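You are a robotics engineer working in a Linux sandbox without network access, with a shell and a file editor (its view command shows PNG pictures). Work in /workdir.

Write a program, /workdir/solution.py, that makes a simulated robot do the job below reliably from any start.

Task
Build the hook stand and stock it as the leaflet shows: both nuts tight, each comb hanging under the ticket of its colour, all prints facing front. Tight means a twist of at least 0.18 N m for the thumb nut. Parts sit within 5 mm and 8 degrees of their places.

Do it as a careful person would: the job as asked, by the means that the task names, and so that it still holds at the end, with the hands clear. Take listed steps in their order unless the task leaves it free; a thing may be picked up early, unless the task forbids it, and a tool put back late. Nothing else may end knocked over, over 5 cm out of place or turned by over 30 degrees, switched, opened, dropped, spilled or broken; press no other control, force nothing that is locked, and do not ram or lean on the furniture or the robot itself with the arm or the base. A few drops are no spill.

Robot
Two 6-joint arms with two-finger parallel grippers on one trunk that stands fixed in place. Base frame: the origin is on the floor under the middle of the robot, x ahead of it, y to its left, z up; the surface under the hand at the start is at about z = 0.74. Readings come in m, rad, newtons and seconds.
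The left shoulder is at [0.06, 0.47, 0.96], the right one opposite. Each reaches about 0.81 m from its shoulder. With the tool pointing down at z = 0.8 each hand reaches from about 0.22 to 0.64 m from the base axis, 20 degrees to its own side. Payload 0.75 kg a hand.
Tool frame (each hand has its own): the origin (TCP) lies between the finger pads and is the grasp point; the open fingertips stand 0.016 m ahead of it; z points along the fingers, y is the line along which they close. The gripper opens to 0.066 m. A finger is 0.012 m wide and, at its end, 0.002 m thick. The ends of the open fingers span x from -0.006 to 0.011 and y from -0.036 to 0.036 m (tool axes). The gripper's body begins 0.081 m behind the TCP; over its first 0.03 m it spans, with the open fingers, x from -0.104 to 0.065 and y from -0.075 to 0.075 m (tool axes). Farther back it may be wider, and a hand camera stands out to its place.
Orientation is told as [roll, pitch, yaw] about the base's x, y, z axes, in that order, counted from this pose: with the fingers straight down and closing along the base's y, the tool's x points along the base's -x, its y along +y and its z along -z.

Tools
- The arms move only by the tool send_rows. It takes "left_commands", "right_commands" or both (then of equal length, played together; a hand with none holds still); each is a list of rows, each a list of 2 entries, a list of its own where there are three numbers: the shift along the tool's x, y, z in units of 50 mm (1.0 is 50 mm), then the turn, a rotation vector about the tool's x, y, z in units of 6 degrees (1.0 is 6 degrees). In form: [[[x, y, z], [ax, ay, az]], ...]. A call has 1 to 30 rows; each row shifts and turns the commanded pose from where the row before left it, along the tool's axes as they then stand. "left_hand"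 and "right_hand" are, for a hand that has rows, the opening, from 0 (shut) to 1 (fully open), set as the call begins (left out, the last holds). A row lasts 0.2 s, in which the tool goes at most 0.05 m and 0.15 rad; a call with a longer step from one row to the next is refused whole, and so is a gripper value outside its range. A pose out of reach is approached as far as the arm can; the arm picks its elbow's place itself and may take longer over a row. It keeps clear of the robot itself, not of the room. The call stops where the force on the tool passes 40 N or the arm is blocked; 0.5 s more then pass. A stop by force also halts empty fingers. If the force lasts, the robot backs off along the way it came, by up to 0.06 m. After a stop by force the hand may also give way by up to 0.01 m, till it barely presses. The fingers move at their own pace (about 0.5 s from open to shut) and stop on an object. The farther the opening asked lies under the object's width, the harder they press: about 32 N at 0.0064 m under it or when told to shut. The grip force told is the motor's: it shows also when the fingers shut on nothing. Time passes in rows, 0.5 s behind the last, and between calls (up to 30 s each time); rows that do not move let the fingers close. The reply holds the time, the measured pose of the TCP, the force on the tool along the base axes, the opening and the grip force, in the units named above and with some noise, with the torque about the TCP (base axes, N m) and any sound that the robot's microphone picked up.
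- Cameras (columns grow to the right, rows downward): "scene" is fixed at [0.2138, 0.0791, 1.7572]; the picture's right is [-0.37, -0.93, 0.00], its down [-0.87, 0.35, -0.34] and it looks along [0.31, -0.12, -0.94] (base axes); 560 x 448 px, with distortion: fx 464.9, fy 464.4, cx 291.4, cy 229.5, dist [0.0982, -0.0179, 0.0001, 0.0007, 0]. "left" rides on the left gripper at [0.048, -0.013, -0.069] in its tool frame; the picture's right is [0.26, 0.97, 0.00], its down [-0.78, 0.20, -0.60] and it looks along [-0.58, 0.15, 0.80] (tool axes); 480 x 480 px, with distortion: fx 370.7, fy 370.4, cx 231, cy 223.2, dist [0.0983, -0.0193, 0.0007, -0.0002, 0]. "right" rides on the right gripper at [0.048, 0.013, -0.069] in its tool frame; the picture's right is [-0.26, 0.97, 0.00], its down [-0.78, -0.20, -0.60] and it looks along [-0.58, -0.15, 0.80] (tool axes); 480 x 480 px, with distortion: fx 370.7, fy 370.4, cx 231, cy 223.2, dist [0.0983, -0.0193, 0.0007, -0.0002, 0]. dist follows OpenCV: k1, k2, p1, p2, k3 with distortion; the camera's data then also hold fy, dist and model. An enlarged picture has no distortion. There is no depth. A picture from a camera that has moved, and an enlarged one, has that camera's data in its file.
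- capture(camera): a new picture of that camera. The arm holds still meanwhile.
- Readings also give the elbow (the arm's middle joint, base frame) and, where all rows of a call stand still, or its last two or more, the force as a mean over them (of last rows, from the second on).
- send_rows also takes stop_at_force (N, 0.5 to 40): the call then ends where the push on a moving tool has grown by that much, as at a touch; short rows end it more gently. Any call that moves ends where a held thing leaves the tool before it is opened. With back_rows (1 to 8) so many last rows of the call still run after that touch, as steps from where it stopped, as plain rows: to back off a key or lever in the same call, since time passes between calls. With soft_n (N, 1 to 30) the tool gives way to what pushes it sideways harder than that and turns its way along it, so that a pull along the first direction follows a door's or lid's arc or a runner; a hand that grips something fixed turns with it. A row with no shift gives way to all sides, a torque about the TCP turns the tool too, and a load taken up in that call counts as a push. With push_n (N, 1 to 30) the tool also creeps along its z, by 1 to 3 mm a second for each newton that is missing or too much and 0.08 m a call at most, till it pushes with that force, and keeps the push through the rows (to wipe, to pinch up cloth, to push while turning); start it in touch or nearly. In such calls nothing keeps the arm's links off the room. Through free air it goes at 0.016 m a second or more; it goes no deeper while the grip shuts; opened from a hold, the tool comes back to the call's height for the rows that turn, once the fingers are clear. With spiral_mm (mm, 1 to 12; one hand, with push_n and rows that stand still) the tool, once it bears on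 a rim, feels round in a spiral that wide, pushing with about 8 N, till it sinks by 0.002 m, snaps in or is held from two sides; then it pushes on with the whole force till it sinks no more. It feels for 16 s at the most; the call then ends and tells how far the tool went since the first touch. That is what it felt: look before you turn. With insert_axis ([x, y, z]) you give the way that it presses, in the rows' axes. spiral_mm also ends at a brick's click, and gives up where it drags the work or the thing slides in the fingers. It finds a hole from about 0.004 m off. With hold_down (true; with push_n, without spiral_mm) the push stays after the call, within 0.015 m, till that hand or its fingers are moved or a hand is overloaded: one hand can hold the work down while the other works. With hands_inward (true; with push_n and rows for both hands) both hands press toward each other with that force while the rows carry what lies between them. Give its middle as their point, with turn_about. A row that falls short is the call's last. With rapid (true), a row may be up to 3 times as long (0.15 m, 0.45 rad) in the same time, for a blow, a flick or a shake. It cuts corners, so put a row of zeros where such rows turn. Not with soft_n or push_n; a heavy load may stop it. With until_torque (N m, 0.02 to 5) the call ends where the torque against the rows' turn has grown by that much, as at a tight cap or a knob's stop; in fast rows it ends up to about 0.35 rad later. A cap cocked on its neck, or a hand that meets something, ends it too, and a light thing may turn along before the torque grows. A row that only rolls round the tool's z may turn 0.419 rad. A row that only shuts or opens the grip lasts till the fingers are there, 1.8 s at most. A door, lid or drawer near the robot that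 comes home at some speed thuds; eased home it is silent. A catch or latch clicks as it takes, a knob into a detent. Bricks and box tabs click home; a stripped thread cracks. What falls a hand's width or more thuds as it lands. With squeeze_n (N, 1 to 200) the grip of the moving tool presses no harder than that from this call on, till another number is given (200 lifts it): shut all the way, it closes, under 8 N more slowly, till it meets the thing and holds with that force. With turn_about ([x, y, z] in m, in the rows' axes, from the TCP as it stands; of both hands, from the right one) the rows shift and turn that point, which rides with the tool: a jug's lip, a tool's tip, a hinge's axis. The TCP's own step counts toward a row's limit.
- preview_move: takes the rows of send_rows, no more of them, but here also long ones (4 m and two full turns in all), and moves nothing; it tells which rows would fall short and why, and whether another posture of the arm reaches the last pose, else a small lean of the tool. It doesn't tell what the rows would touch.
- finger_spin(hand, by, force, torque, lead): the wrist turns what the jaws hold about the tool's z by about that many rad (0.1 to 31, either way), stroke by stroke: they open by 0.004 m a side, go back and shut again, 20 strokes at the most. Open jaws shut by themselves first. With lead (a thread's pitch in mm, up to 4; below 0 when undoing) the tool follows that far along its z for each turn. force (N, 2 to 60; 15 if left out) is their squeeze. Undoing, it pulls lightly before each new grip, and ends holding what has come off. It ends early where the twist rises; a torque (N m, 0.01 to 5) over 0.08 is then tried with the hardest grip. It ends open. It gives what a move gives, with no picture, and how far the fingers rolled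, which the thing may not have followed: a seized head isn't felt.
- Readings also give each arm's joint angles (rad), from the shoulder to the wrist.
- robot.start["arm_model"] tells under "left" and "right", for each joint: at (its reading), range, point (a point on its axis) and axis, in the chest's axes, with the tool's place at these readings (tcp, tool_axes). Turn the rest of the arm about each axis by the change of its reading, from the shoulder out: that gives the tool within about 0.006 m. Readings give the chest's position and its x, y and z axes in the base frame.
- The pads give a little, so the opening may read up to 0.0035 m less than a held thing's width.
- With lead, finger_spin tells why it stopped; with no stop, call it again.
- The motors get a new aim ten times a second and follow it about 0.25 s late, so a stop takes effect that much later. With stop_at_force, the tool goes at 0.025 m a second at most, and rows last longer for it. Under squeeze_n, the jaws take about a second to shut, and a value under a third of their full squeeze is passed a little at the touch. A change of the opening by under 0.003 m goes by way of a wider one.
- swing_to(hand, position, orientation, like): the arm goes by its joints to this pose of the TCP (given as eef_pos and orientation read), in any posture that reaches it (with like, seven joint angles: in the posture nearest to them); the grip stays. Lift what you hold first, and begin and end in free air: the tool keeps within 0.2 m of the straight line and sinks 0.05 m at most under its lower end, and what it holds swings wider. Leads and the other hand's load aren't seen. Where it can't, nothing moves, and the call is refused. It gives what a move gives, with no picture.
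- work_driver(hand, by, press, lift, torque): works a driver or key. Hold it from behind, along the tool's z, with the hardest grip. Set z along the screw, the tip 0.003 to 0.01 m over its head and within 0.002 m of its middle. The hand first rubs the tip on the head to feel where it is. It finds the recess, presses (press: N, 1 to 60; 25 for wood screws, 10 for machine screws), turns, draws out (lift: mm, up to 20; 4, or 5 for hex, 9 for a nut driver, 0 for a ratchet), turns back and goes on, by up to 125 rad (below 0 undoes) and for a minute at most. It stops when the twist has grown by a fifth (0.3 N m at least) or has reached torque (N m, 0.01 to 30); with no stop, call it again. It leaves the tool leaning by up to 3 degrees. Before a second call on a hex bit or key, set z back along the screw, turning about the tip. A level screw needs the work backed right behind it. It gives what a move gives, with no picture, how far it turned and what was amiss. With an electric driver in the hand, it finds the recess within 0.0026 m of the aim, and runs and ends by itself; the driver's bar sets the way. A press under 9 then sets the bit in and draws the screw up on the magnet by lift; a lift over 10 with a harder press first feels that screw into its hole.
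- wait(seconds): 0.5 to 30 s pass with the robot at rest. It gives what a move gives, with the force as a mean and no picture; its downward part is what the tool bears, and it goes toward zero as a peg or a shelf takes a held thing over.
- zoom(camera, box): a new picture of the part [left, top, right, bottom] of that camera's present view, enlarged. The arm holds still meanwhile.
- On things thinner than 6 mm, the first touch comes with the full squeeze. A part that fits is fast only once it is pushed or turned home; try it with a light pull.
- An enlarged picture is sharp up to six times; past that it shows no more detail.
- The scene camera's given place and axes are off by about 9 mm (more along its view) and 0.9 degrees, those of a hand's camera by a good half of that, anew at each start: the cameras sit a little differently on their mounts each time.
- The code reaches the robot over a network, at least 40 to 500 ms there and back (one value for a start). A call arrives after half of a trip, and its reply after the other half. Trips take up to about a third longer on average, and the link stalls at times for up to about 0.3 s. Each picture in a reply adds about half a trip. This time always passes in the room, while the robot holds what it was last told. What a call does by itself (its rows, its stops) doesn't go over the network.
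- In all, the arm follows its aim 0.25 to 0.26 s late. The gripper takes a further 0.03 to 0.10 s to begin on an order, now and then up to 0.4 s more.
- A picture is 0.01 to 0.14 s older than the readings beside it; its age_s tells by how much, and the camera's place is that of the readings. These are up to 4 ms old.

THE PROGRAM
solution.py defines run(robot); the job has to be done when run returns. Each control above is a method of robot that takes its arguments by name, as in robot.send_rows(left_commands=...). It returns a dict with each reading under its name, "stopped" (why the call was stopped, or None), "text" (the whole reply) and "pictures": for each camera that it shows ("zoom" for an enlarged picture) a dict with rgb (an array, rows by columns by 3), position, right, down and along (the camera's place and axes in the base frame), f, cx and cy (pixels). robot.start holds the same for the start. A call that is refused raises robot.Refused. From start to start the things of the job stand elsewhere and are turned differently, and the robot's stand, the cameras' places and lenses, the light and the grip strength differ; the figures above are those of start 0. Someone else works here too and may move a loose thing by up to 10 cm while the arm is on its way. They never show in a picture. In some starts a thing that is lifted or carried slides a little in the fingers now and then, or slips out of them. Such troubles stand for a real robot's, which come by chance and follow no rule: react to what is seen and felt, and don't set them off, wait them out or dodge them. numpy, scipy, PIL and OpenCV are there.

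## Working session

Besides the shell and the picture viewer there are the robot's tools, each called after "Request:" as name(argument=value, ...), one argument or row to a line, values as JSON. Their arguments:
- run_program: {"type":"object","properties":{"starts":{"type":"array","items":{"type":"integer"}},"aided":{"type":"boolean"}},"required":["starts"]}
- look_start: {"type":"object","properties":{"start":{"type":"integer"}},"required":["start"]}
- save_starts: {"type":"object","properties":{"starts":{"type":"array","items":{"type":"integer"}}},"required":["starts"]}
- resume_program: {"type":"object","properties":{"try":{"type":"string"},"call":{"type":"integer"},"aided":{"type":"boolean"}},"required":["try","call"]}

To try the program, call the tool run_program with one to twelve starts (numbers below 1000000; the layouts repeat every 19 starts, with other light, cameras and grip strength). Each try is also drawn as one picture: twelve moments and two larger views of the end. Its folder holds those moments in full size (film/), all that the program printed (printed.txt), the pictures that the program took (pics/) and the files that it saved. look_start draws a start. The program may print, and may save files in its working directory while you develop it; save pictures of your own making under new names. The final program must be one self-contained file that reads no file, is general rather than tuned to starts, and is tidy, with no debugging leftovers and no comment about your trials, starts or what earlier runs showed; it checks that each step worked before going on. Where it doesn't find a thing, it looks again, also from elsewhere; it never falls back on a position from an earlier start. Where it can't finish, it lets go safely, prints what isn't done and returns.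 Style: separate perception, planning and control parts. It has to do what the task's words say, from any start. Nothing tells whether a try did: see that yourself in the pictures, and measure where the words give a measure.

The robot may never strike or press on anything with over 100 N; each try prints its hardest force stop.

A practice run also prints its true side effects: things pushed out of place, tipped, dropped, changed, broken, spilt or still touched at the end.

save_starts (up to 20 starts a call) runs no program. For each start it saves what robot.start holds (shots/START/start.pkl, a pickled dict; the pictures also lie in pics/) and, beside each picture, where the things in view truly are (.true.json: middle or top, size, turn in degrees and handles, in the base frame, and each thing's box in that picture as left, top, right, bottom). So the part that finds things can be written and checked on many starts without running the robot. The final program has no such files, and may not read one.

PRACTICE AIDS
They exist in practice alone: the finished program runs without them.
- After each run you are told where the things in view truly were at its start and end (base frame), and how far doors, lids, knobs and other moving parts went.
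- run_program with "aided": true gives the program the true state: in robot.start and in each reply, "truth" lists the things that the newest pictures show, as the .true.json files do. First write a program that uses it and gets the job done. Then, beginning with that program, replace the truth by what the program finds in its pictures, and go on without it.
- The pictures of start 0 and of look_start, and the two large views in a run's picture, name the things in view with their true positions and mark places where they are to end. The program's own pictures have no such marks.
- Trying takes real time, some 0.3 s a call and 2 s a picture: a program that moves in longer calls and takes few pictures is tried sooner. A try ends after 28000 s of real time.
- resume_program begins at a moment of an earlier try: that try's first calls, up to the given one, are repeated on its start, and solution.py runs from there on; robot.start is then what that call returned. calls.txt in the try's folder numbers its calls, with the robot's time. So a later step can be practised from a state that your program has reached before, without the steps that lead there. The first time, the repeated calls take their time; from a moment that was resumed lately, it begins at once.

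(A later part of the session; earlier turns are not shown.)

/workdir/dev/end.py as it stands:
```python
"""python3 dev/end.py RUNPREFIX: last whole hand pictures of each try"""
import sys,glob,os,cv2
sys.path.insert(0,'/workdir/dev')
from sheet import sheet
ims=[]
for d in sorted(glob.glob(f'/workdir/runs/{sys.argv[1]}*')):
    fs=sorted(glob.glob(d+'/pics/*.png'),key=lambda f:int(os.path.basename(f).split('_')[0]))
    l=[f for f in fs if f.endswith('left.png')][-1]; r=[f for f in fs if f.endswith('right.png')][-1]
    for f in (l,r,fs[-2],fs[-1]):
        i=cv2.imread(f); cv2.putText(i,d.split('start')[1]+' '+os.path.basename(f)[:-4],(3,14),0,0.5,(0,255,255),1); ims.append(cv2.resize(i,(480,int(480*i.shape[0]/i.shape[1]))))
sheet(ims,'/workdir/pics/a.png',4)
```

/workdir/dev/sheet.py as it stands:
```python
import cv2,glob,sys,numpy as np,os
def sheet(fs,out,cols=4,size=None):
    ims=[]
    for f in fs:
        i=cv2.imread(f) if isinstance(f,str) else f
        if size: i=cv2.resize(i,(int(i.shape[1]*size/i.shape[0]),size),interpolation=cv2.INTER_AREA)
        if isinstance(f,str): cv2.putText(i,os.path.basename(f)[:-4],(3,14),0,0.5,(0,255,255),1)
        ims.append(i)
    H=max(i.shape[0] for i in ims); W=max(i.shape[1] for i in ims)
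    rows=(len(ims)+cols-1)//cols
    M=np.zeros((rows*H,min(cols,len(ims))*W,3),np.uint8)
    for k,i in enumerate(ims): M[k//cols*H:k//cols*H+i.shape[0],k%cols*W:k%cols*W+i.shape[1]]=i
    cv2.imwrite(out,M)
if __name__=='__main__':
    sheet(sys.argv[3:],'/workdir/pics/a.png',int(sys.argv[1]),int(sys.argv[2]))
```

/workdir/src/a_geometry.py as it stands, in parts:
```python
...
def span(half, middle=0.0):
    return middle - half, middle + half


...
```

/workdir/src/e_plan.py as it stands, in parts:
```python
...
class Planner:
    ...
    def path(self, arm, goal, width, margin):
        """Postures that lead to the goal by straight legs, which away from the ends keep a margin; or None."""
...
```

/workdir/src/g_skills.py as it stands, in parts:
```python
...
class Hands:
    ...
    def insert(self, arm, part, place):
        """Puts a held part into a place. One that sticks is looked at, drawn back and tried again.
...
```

View /workdir/pics/a.png

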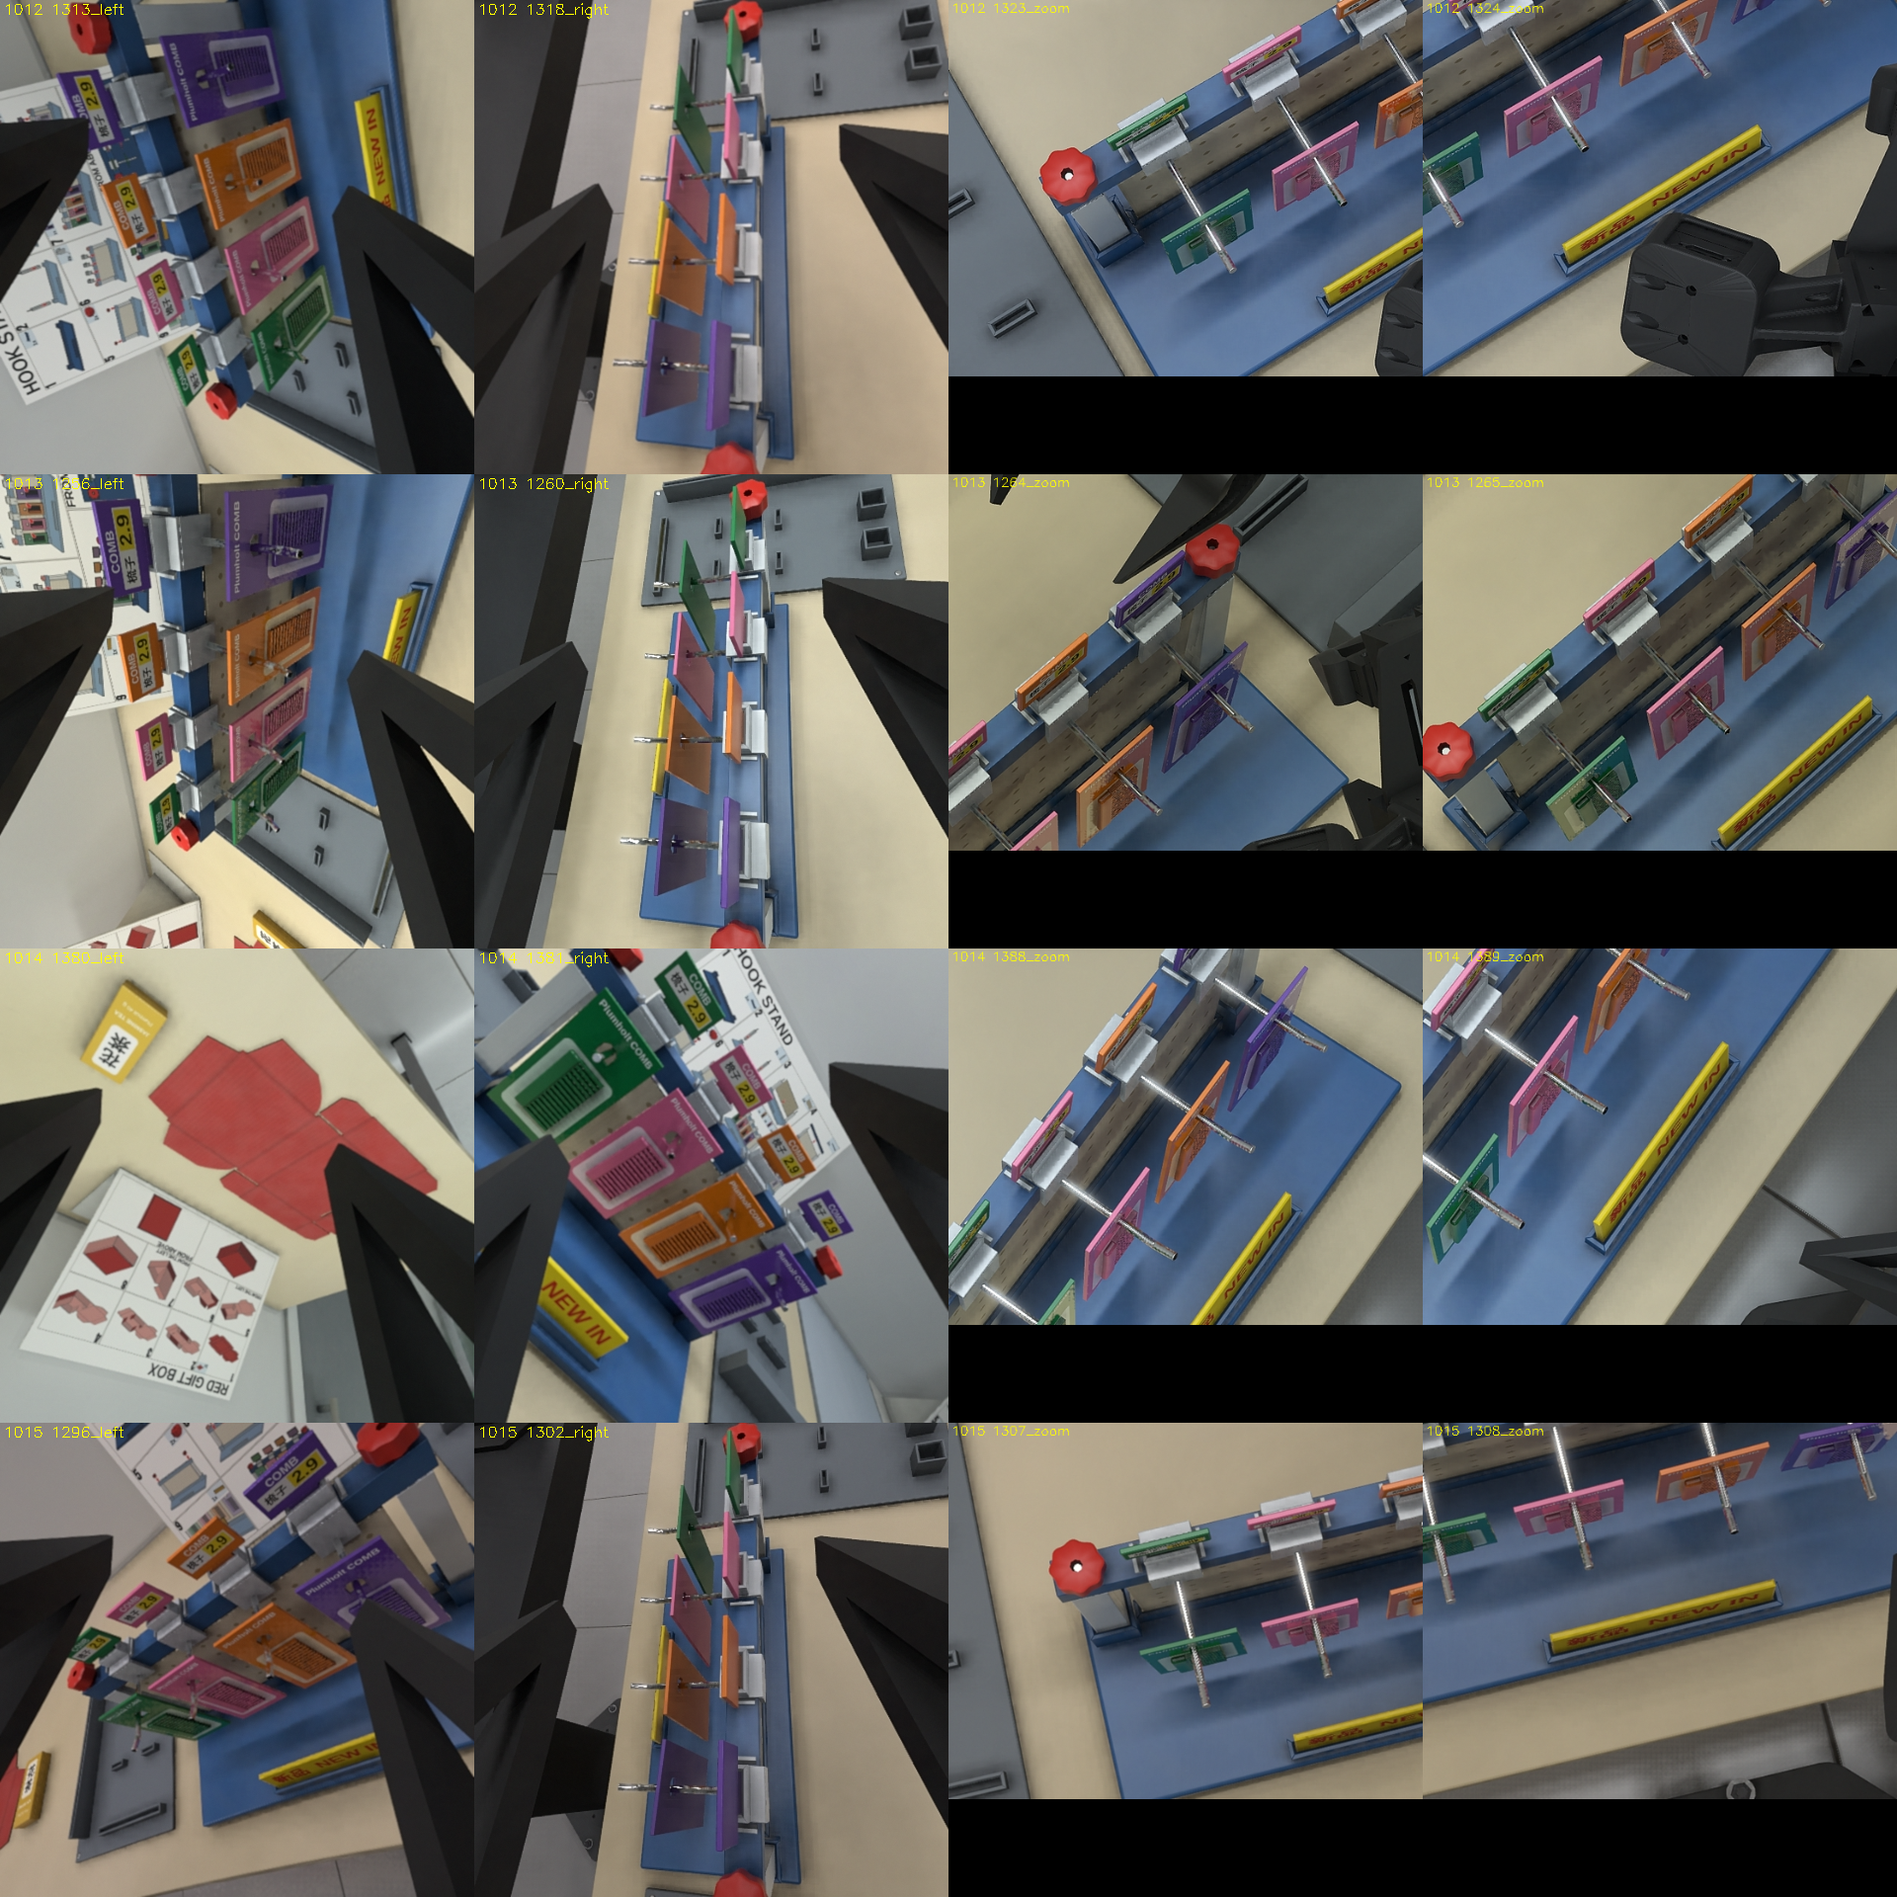

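Request:
run_program(
  starts=[1016,1017,1018,1019],
)

```text
start 1016: the program ran to its end; ended at 1914 s after 1178 calls; force stops 0; side effects: none; picture: runs/057_start1016/film.png
truly, at the start (base frame, m): hook stand base middle [0.474, 0.057, 0.762], turned -87.0 degrees; upright middle [0.555, 0.295, 0.829], turned -90.0 degrees; upright middle [0.555, 0.355, 0.829], turned -90.0 degrees; dotted back panel middle [0.42, 0.43, 0.812], turned 0.0 degrees; hook bar middle [0.338, 0.027, 0.751], turned -92.0 degrees; display hook middle [0.334, -0.183, 0.779], turned -90.0 degrees; green comb middle [0.547, -0.285, 0.801], turned -90.0 degrees; green ticket middle [0.365, 0.29, 0.766], turned -90.0 degrees; display hook middle [0.334, -0.235, 0.779], turned -90.0 degrees; pink comb middle [0.467, -0.205, 0.801], turned -90.0 degrees; pink ticket middle [0.445, 0.29, 0.766], turned -90.0 degrees; display hook middle [0.334, -0.287, 0.779], turned -90.0 degrees; orange comb middle [0.547, -0.205, 0.801], turned -90.0 degrees; orange ticket middle [0.365, 0.36, 0.766], turned -90.0 degrees; display hook middle [0.334, -0.339, 0.779], turned -90.0 degrees; purple comb middle [0.467, -0.285, 0.801], turned -90.0 degrees
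truly, at the end (base frame, m): hook stand base middle [0.381, 0.025, 0.762], turned -90.0 degrees; upright middle [0.424, 0.175, 0.837], turned -1.0 degrees; upright middle [0.423, -0.125, 0.837], turned -92.0 degrees; dotted back panel middle [0.421, 0.024, 0.82], turned -90.0 degrees; hook bar middle [0.423, 0.026, 0.9], turned 90.0 degrees; display hook middle [0.386, -0.077, 0.902], turned -90.0 degrees; green comb middle [0.372, 0.127, 0.854], turned -90.0 degrees; green ticket middle [0.421, 0.127, 0.933], turned -90.0 degrees; display hook middle [0.386, -0.009, 0.902], turned -90.0 degrees; pink comb middle [0.372, 0.061, 0.854], turned -91.0 degrees; pink ticket middle [0.421, 0.06, 0.933], turned -90.0 degrees; display hook middle [0.387, 0.127, 0.902], turned -90.0 degrees; orange comb middle [0.372, -0.009, 0.854], turned -89.0 degrees; orange ticket middle [0.42, -0.01, 0.933], turned -90.0 degrees; display hook middle [0.387, 0.06, 0.902], turned -90.0 degrees; purple comb middle [0.373, -0.077, 0.854], turned -88.0 degrees
Mishap: the upright is not where it should be.
The stand is built and stocked.

start 1017: the program ran to its end; ended at 1596 s after 1375 calls; force stops 0; side effects: none; picture: runs/057_start1017/film.png
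truly, at the start (base frame, m): hook stand base middle [0.549, 0.093, 0.762], turned 86.0 degrees; upright middle [0.605, 0.345, 0.829], turned -90.0 degrees; upright middle [0.605, 0.405, 0.829], turned -90.0 degrees; dotted back panel middle [0.47, 0.48, 0.812], turned 0.0 degrees; hook bar middle [0.411, 0.098, 0.751], turned -100.0 degrees; display hook middle [0.384, -0.133, 0.779], turned -90.0 degrees; green comb middle [0.597, -0.235, 0.801], turned -90.0 degrees; green ticket middle [0.415, 0.34, 0.766], turned -90.0 degrees; display hook middle [0.384, -0.185, 0.779], turned -90.0 degrees; pink comb middle [0.517, -0.155, 0.801], turned -90.0 degrees; pink ticket middle [0.495, 0.34, 0.766], turned -90.0 degrees; display hook middle [0.384, -0.237, 0.779], turned -90.0 degrees; orange comb middle [0.597, -0.155, 0.801], turned -90.0 degrees; orange ticket middle [0.415, 0.41, 0.766], turned -90.0 degrees; display hook middle [0.384, -0.289, 0.779], turned -90.0 degrees; purple comb middle [0.517, -0.235, 0.801], turned -90.0 degrees
truly, at the end (base frame, m): hook stand base middle [0.368, 0.074, 0.762], turned -90.0 degrees; upright middle [0.409, 0.225, 0.837], turned 90.0 degrees; upright middle [0.411, -0.076, 0.837], turned -90.0 degrees; dotted back panel middle [0.407, 0.074, 0.82], turned -90.0 degrees; hook bar middle [0.41, 0.075, 0.9], turned -90.0 degrees; display hook middle [0.374, -0.028, 0.902], turned -90.0 degrees; green comb middle [0.356, 0.176, 0.854], turned -90.0 degrees; green ticket middle [0.407, 0.176, 0.933], turned -90.0 degrees; display hook middle [0.373, 0.176, 0.902], turned -90.0 degrees; pink comb middle [0.356, 0.108, 0.854], turned -90.0 degrees; pink ticket middle [0.407, 0.108, 0.933], turned -90.0 degrees; display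 hook middle [0.373, 0.108, 0.902], turned -90.0 degrees; orange comb middle [0.358, 0.04, 0.854], turned -89.0 degrees; orange ticket middle [0.407, 0.04, 0.933], turned -90.0 degrees; display hook middle [0.373, 0.04, 0.902], turned -90.0 degrees; purple comb middle [0.357, -0.029, 0.854], turned -90.0 degrees
Mishap: the nut lies otherwise than thought.
The stand is built and stocked.

start 1018: the program ran to its end; ended at 1477 s after 1212 calls; force stops 0; side effects: none; picture: runs/057_start1018/film.png
truly, at the start (base frame, m): hook stand base middle [0.561, 0.001, 0.762], turned -76.0 degrees; upright middle [0.605, 0.245, 0.829], turned -90.0 degrees; upright middle [0.605, 0.305, 0.829], turned -90.0 degrees; dotted back panel middle [0.47, 0.38, 0.812], turned 0.0 degrees; hook bar middle [0.402, -0.005, 0.751], turned -94.0 degrees; display hook middle [0.384, -0.233, 0.779], turned -90.0 degrees; green comb middle [0.597, -0.335, 0.801], turned -90.0 degrees; green ticket middle [0.415, 0.24, 0.766], turned -90.0 degrees; display hook middle [0.384, -0.285, 0.779], turned -90.0 degrees; pink comb middle [0.517, -0.255, 0.801], turned -90.0 degrees; pink ticket middle [0.495, 0.24, 0.766], turned -90.0 degrees; display hook middle [0.384, -0.337, 0.779], turned -90.0 degrees; orange comb middle [0.597, -0.255, 0.801], turned -90.0 degrees; orange ticket middle [0.415, 0.31, 0.766], turned -90.0 degrees; display hook middle [0.384, -0.389, 0.779], turned -90.0 degrees; purple comb middle [0.517, -0.335, 0.801], turned -90.0 degrees
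truly, at the end (base frame, m): hook stand base middle [0.404, 0.003, 0.762], turned -89.0 degrees; upright middle [0.444, 0.154, 0.837], turned -89.0 degrees; upright middle [0.448, -0.147, 0.837], turned -90.0 degrees; dotted back panel middle [0.449, 0.003, 0.82], turned -89.0 degrees; hook bar middle [0.447, 0.003, 0.9], turned -89.0 degrees; display hook middle [0.411, -0.032, 0.902], turned -89.0 degrees; green comb middle [0.393, 0.103, 0.854], turned -89.0 degrees; green ticket middle [0.443, 0.104, 0.933], turned -89.0 degrees; display hook middle [0.412, -0.101, 0.902], turned -89.0 degrees; pink comb middle [0.395, 0.037, 0.854], turned -89.0 degrees; pink ticket middle [0.444, 0.038, 0.933], turned -89.0 degrees; display hook middle [0.41, 0.037, 0.902], turned -89.0 degrees; orange comb middle [0.396, -0.032, 0.854], turned -89.0 degrees; orange ticket middle [0.445, -0.031, 0.933], turned -89.0 degrees; display hook middle [0.409, 0.103, 0.902], turned -89.0 degrees; purple comb middle [0.397, -0.101, 0.854], turned -91.0 degrees
The stand is built and stocked.

start 1019: the program ran to its end; ended at 1855 s after 1356 calls; force stops 0; side effects: none; picture: runs/057_start1019/film.png
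truly, at the start (base frame, m): hook stand base middle [0.62, 0.049, 0.762], turned -91.0 degrees; upright middle [0.655, 0.295, 0.829], turned -90.0 degrees; upright middle [0.655, 0.355, 0.829], turned -90.0 degrees; dotted back panel middle [0.52, 0.43, 0.812], turned 0.0 degrees; hook bar middle [0.453, 0.045, 0.751], turned -89.0 degrees; display hook middle [0.434, -0.183, 0.779], turned -90.0 degrees; green comb middle [0.647, -0.285, 0.801], turned -90.0 degrees; green ticket middle [0.465, 0.29, 0.766], turned -90.0 degrees; display hook middle [0.434, -0.235, 0.779], turned -90.0 degrees; pink comb middle [0.567, -0.205, 0.801], turned -90.0 degrees; pink ticket middle [0.545, 0.29, 0.766], turned -90.0 degrees; display hook middle [0.434, -0.287, 0.779], turned -90.0 degrees; orange comb middle [0.647, -0.205, 0.801], turned -90.0 degrees; orange ticket middle [0.465, 0.36, 0.766], turned -90.0 degrees; display hook middle [0.434, -0.339, 0.779], turned -90.0 degrees; purple comb middle [0.567, -0.285, 0.801], turned -90.0 degrees
truly, at the end (base frame, m): hook stand base middle [0.387, 0.026, 0.762], turned -90.0 degrees; upright middle [0.43, -0.124, 0.837], turned 179.0 degrees; upright middle [0.428, 0.176, 0.837], turned -91.0 degrees; dotted back panel middle [0.432, 0.026, 0.82], turned -90.0 degrees; hook bar middle [0.428, 0.027, 0.9], turned -90.0 degrees; display hook middle [0.392, -0.007, 0.902], turned -90.0 degrees; green comb middle [0.376, 0.128, 0.854], turned -88.0 degrees; green ticket middle [0.426, 0.128, 0.933], turned -90.0 degrees; display hook middle [0.392, -0.076, 0.902], turned -90.0 degrees; pink comb middle [0.38, 0.061, 0.854], turned -91.0 degrees; pink ticket middle [0.426, 0.061, 0.933], turned -90.0 degrees; display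 hook middle [0.392, 0.128, 0.902], turned -90.0 degrees; orange comb middle [0.378, -0.007, 0.854], turned -89.0 degrees; orange ticket middle [0.426, -0.007, 0.933], turned -90.0 degrees; display hook middle [0.392, 0.061, 0.902], turned -90.0 degrees; purple comb middle [0.376, -0.076, 0.854], turned -90.0 degrees
Mishap: the base is not where it should be.
Mishap: the left arm was stopped: stopped in row 3 (right hand): the held thing left the tool; the commanded pose is now the measured one.
Mishap: the bar is not where it should be.
Mishap: something is in the way of the right hand.
Mishap: the bar lies otherwise than thought.
Mishap: something is in the way of the right hand.
The stand is built and stocked.
```

```bash
cd /workdir && rm -f pics/a.png; python3 dev/end.py 057
```

```text
(no output)
```

View /workdir/pics/a.png

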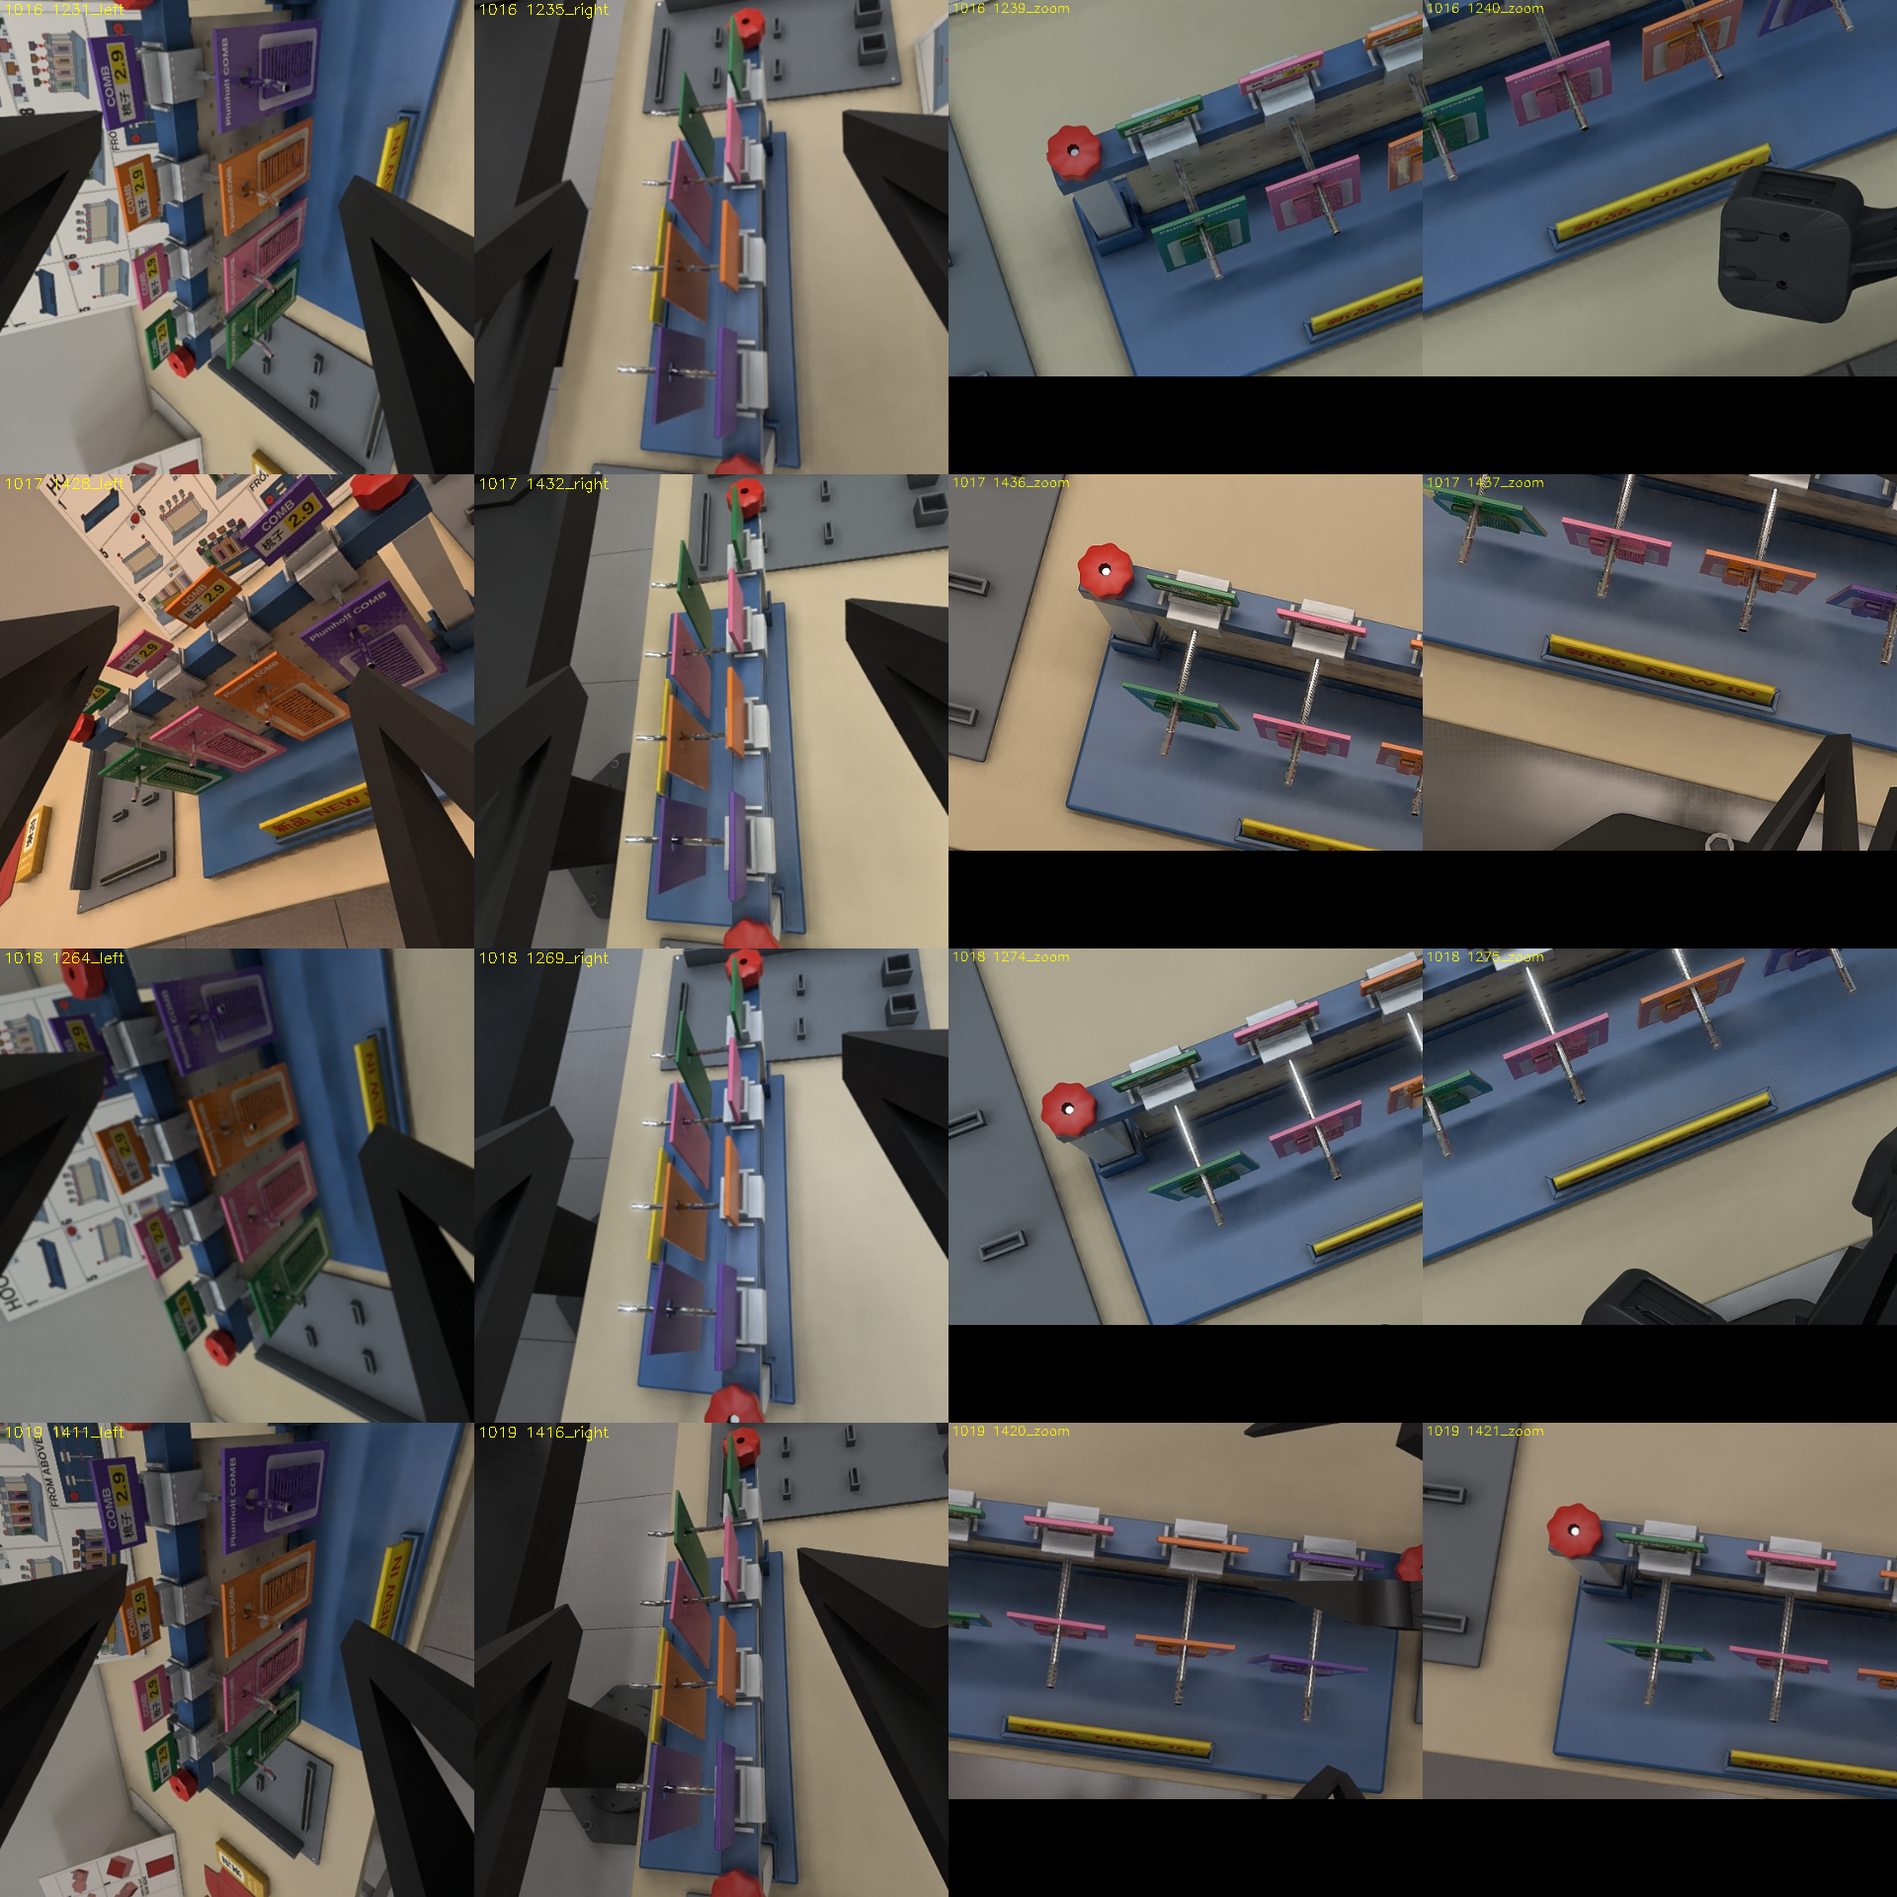

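```bash
cd /workdir && cat > dev/span.py <<'E'
"""python3 dev/span.py RUN FROM TO [PATTERN] [MAX]: sheet of pictures by file number"""
import sys,glob,os
sys.path.insert(0,'/workdir/dev')
from sheet import sheet
import numpy as np
d=glob.glob(f'/workdir/runs/{sys.argv[1]}*')[0]
num=lambda f:int(os.path.basename(f).split('_')[0])
pat=sys.argv[4].split(',') if len(sys.argv)>4 else ['']
fs=[f for f in sorted(glob.glob(d+'/pics/*.png'),key=num) if int(sys.argv[2])<=num(f)<=int(sys.argv[3]) and any(p in os.path.basename(f) for p in pat)]
m=int(sys.argv[5]) if len(sys.argv)>5 else 35
if len(fs)>m: fs=[fs[int(i)] for i in np.linspace(0,len(fs)-1,m)]
sheet(fs,'/workdir/pics/a.png',7,220)
E
rm -f pics/a.png; python3 dev/span.py 057_start1019 480 660 "" 42
```

```text
(no output)
```

View /workdir/pics/a.png

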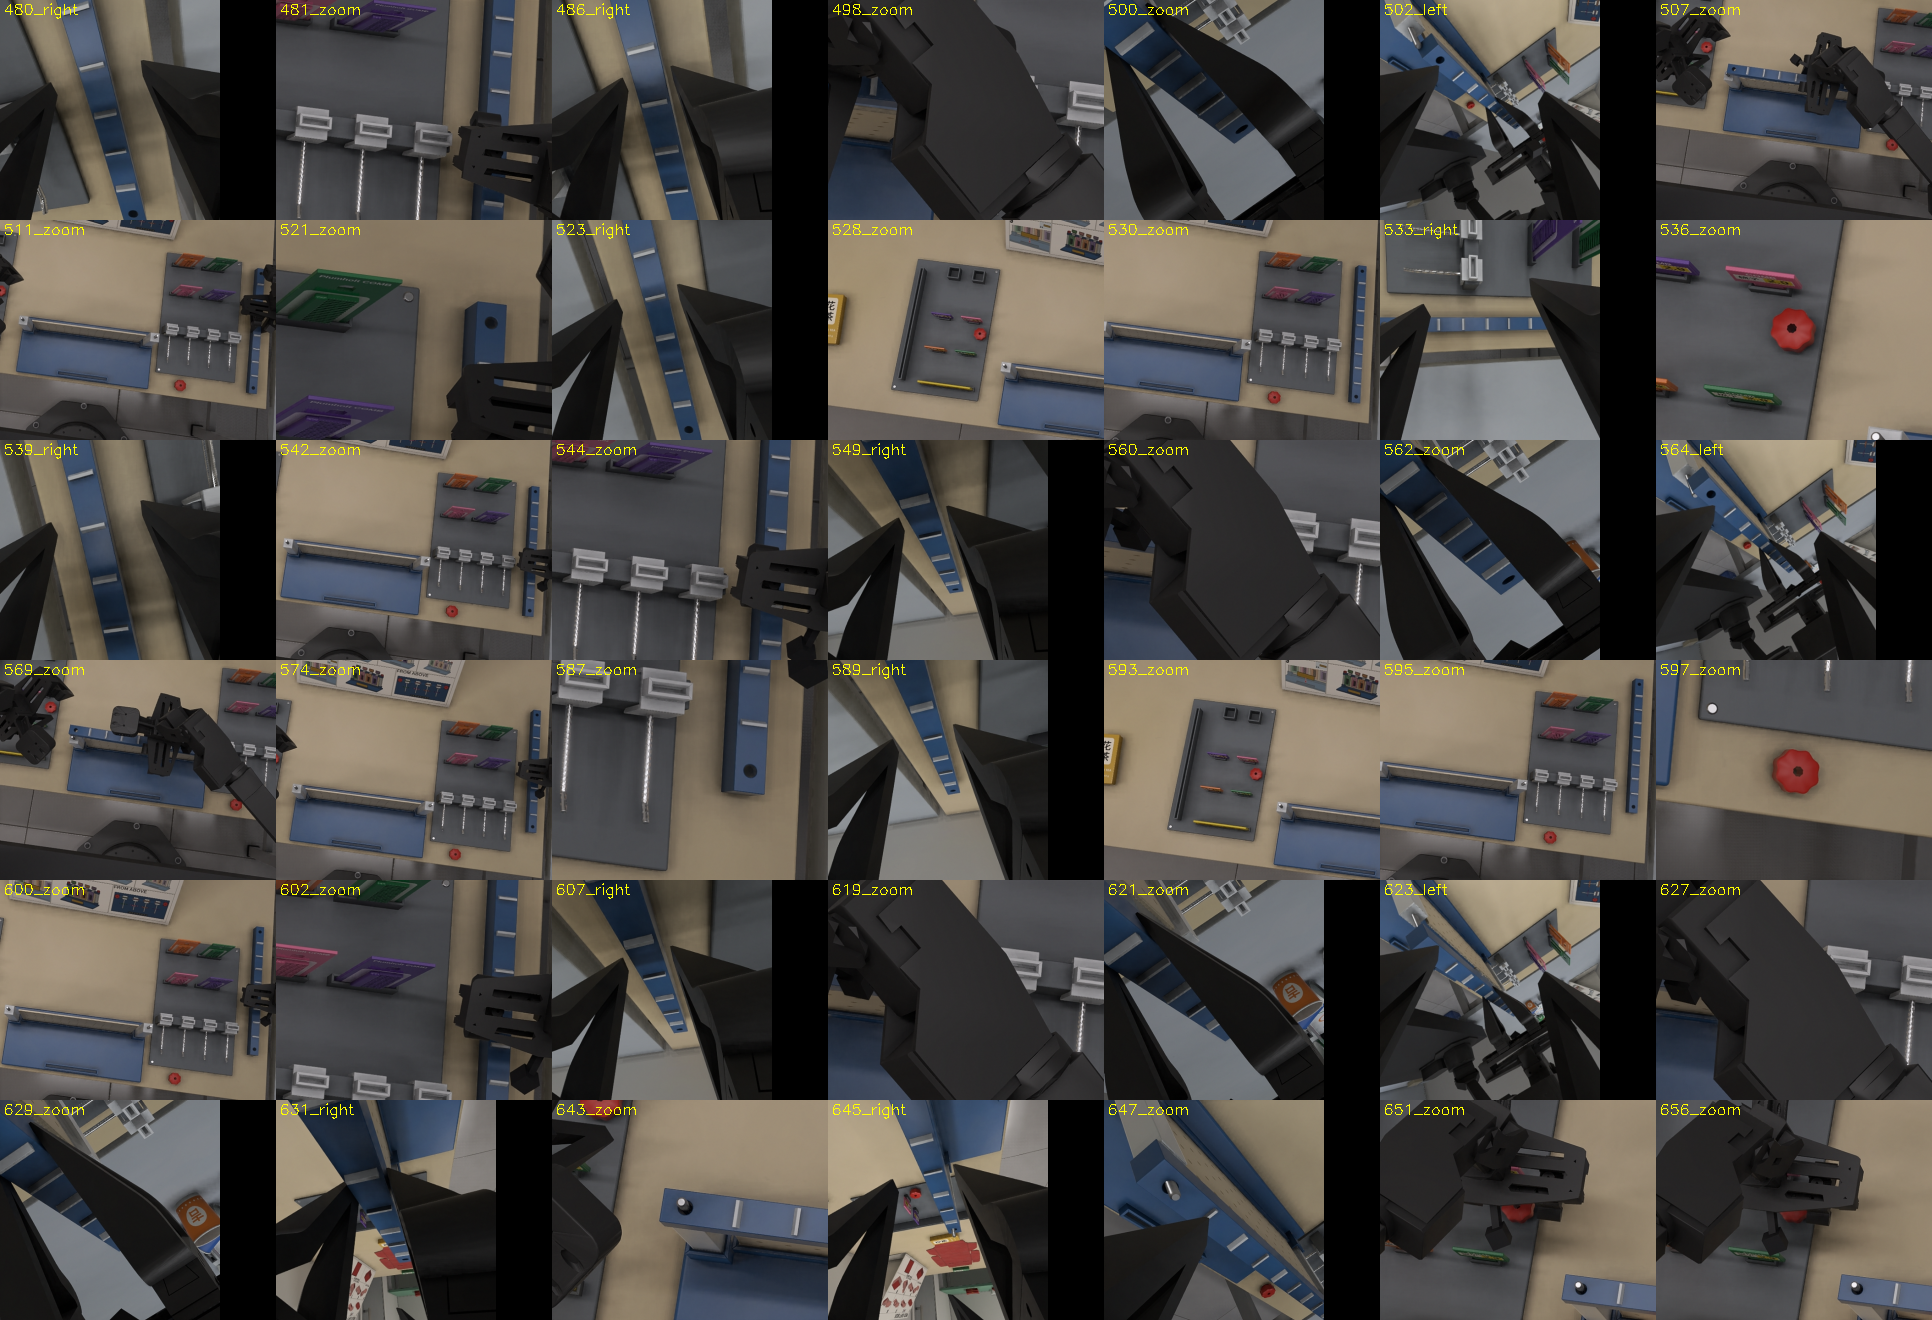

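```bash
cd /workdir && rm -f pics/a.png; python3 dev/span.py 057_start1019 395 481 "" 42; sed -n 470,490p runs/057_start1019/calls.txt | tr '\n' ';'
```

```text
470 594.6 s send_rows;471 595.5 s send_rows;472 596.4 s send_rows;473 597.6 s send_rows;474 599.1 s send_rows;475 599.3 s zoom;476 599.6 s zoom;477 599.9 s zoom;478 600.2 s capture;479 600.6 s zoom;480 605.8 s send_rows;481 609.4 s send_rows;482 609.5 s zoom;483 609.8 s zoom;484 610.1 s zoom;485 610.4 s zoom;486 614.7 s send_rows;487 614.9 s capture;488 619.9 s send_rows;489 620.0 s zoom;490 620.3 s zoom;
```

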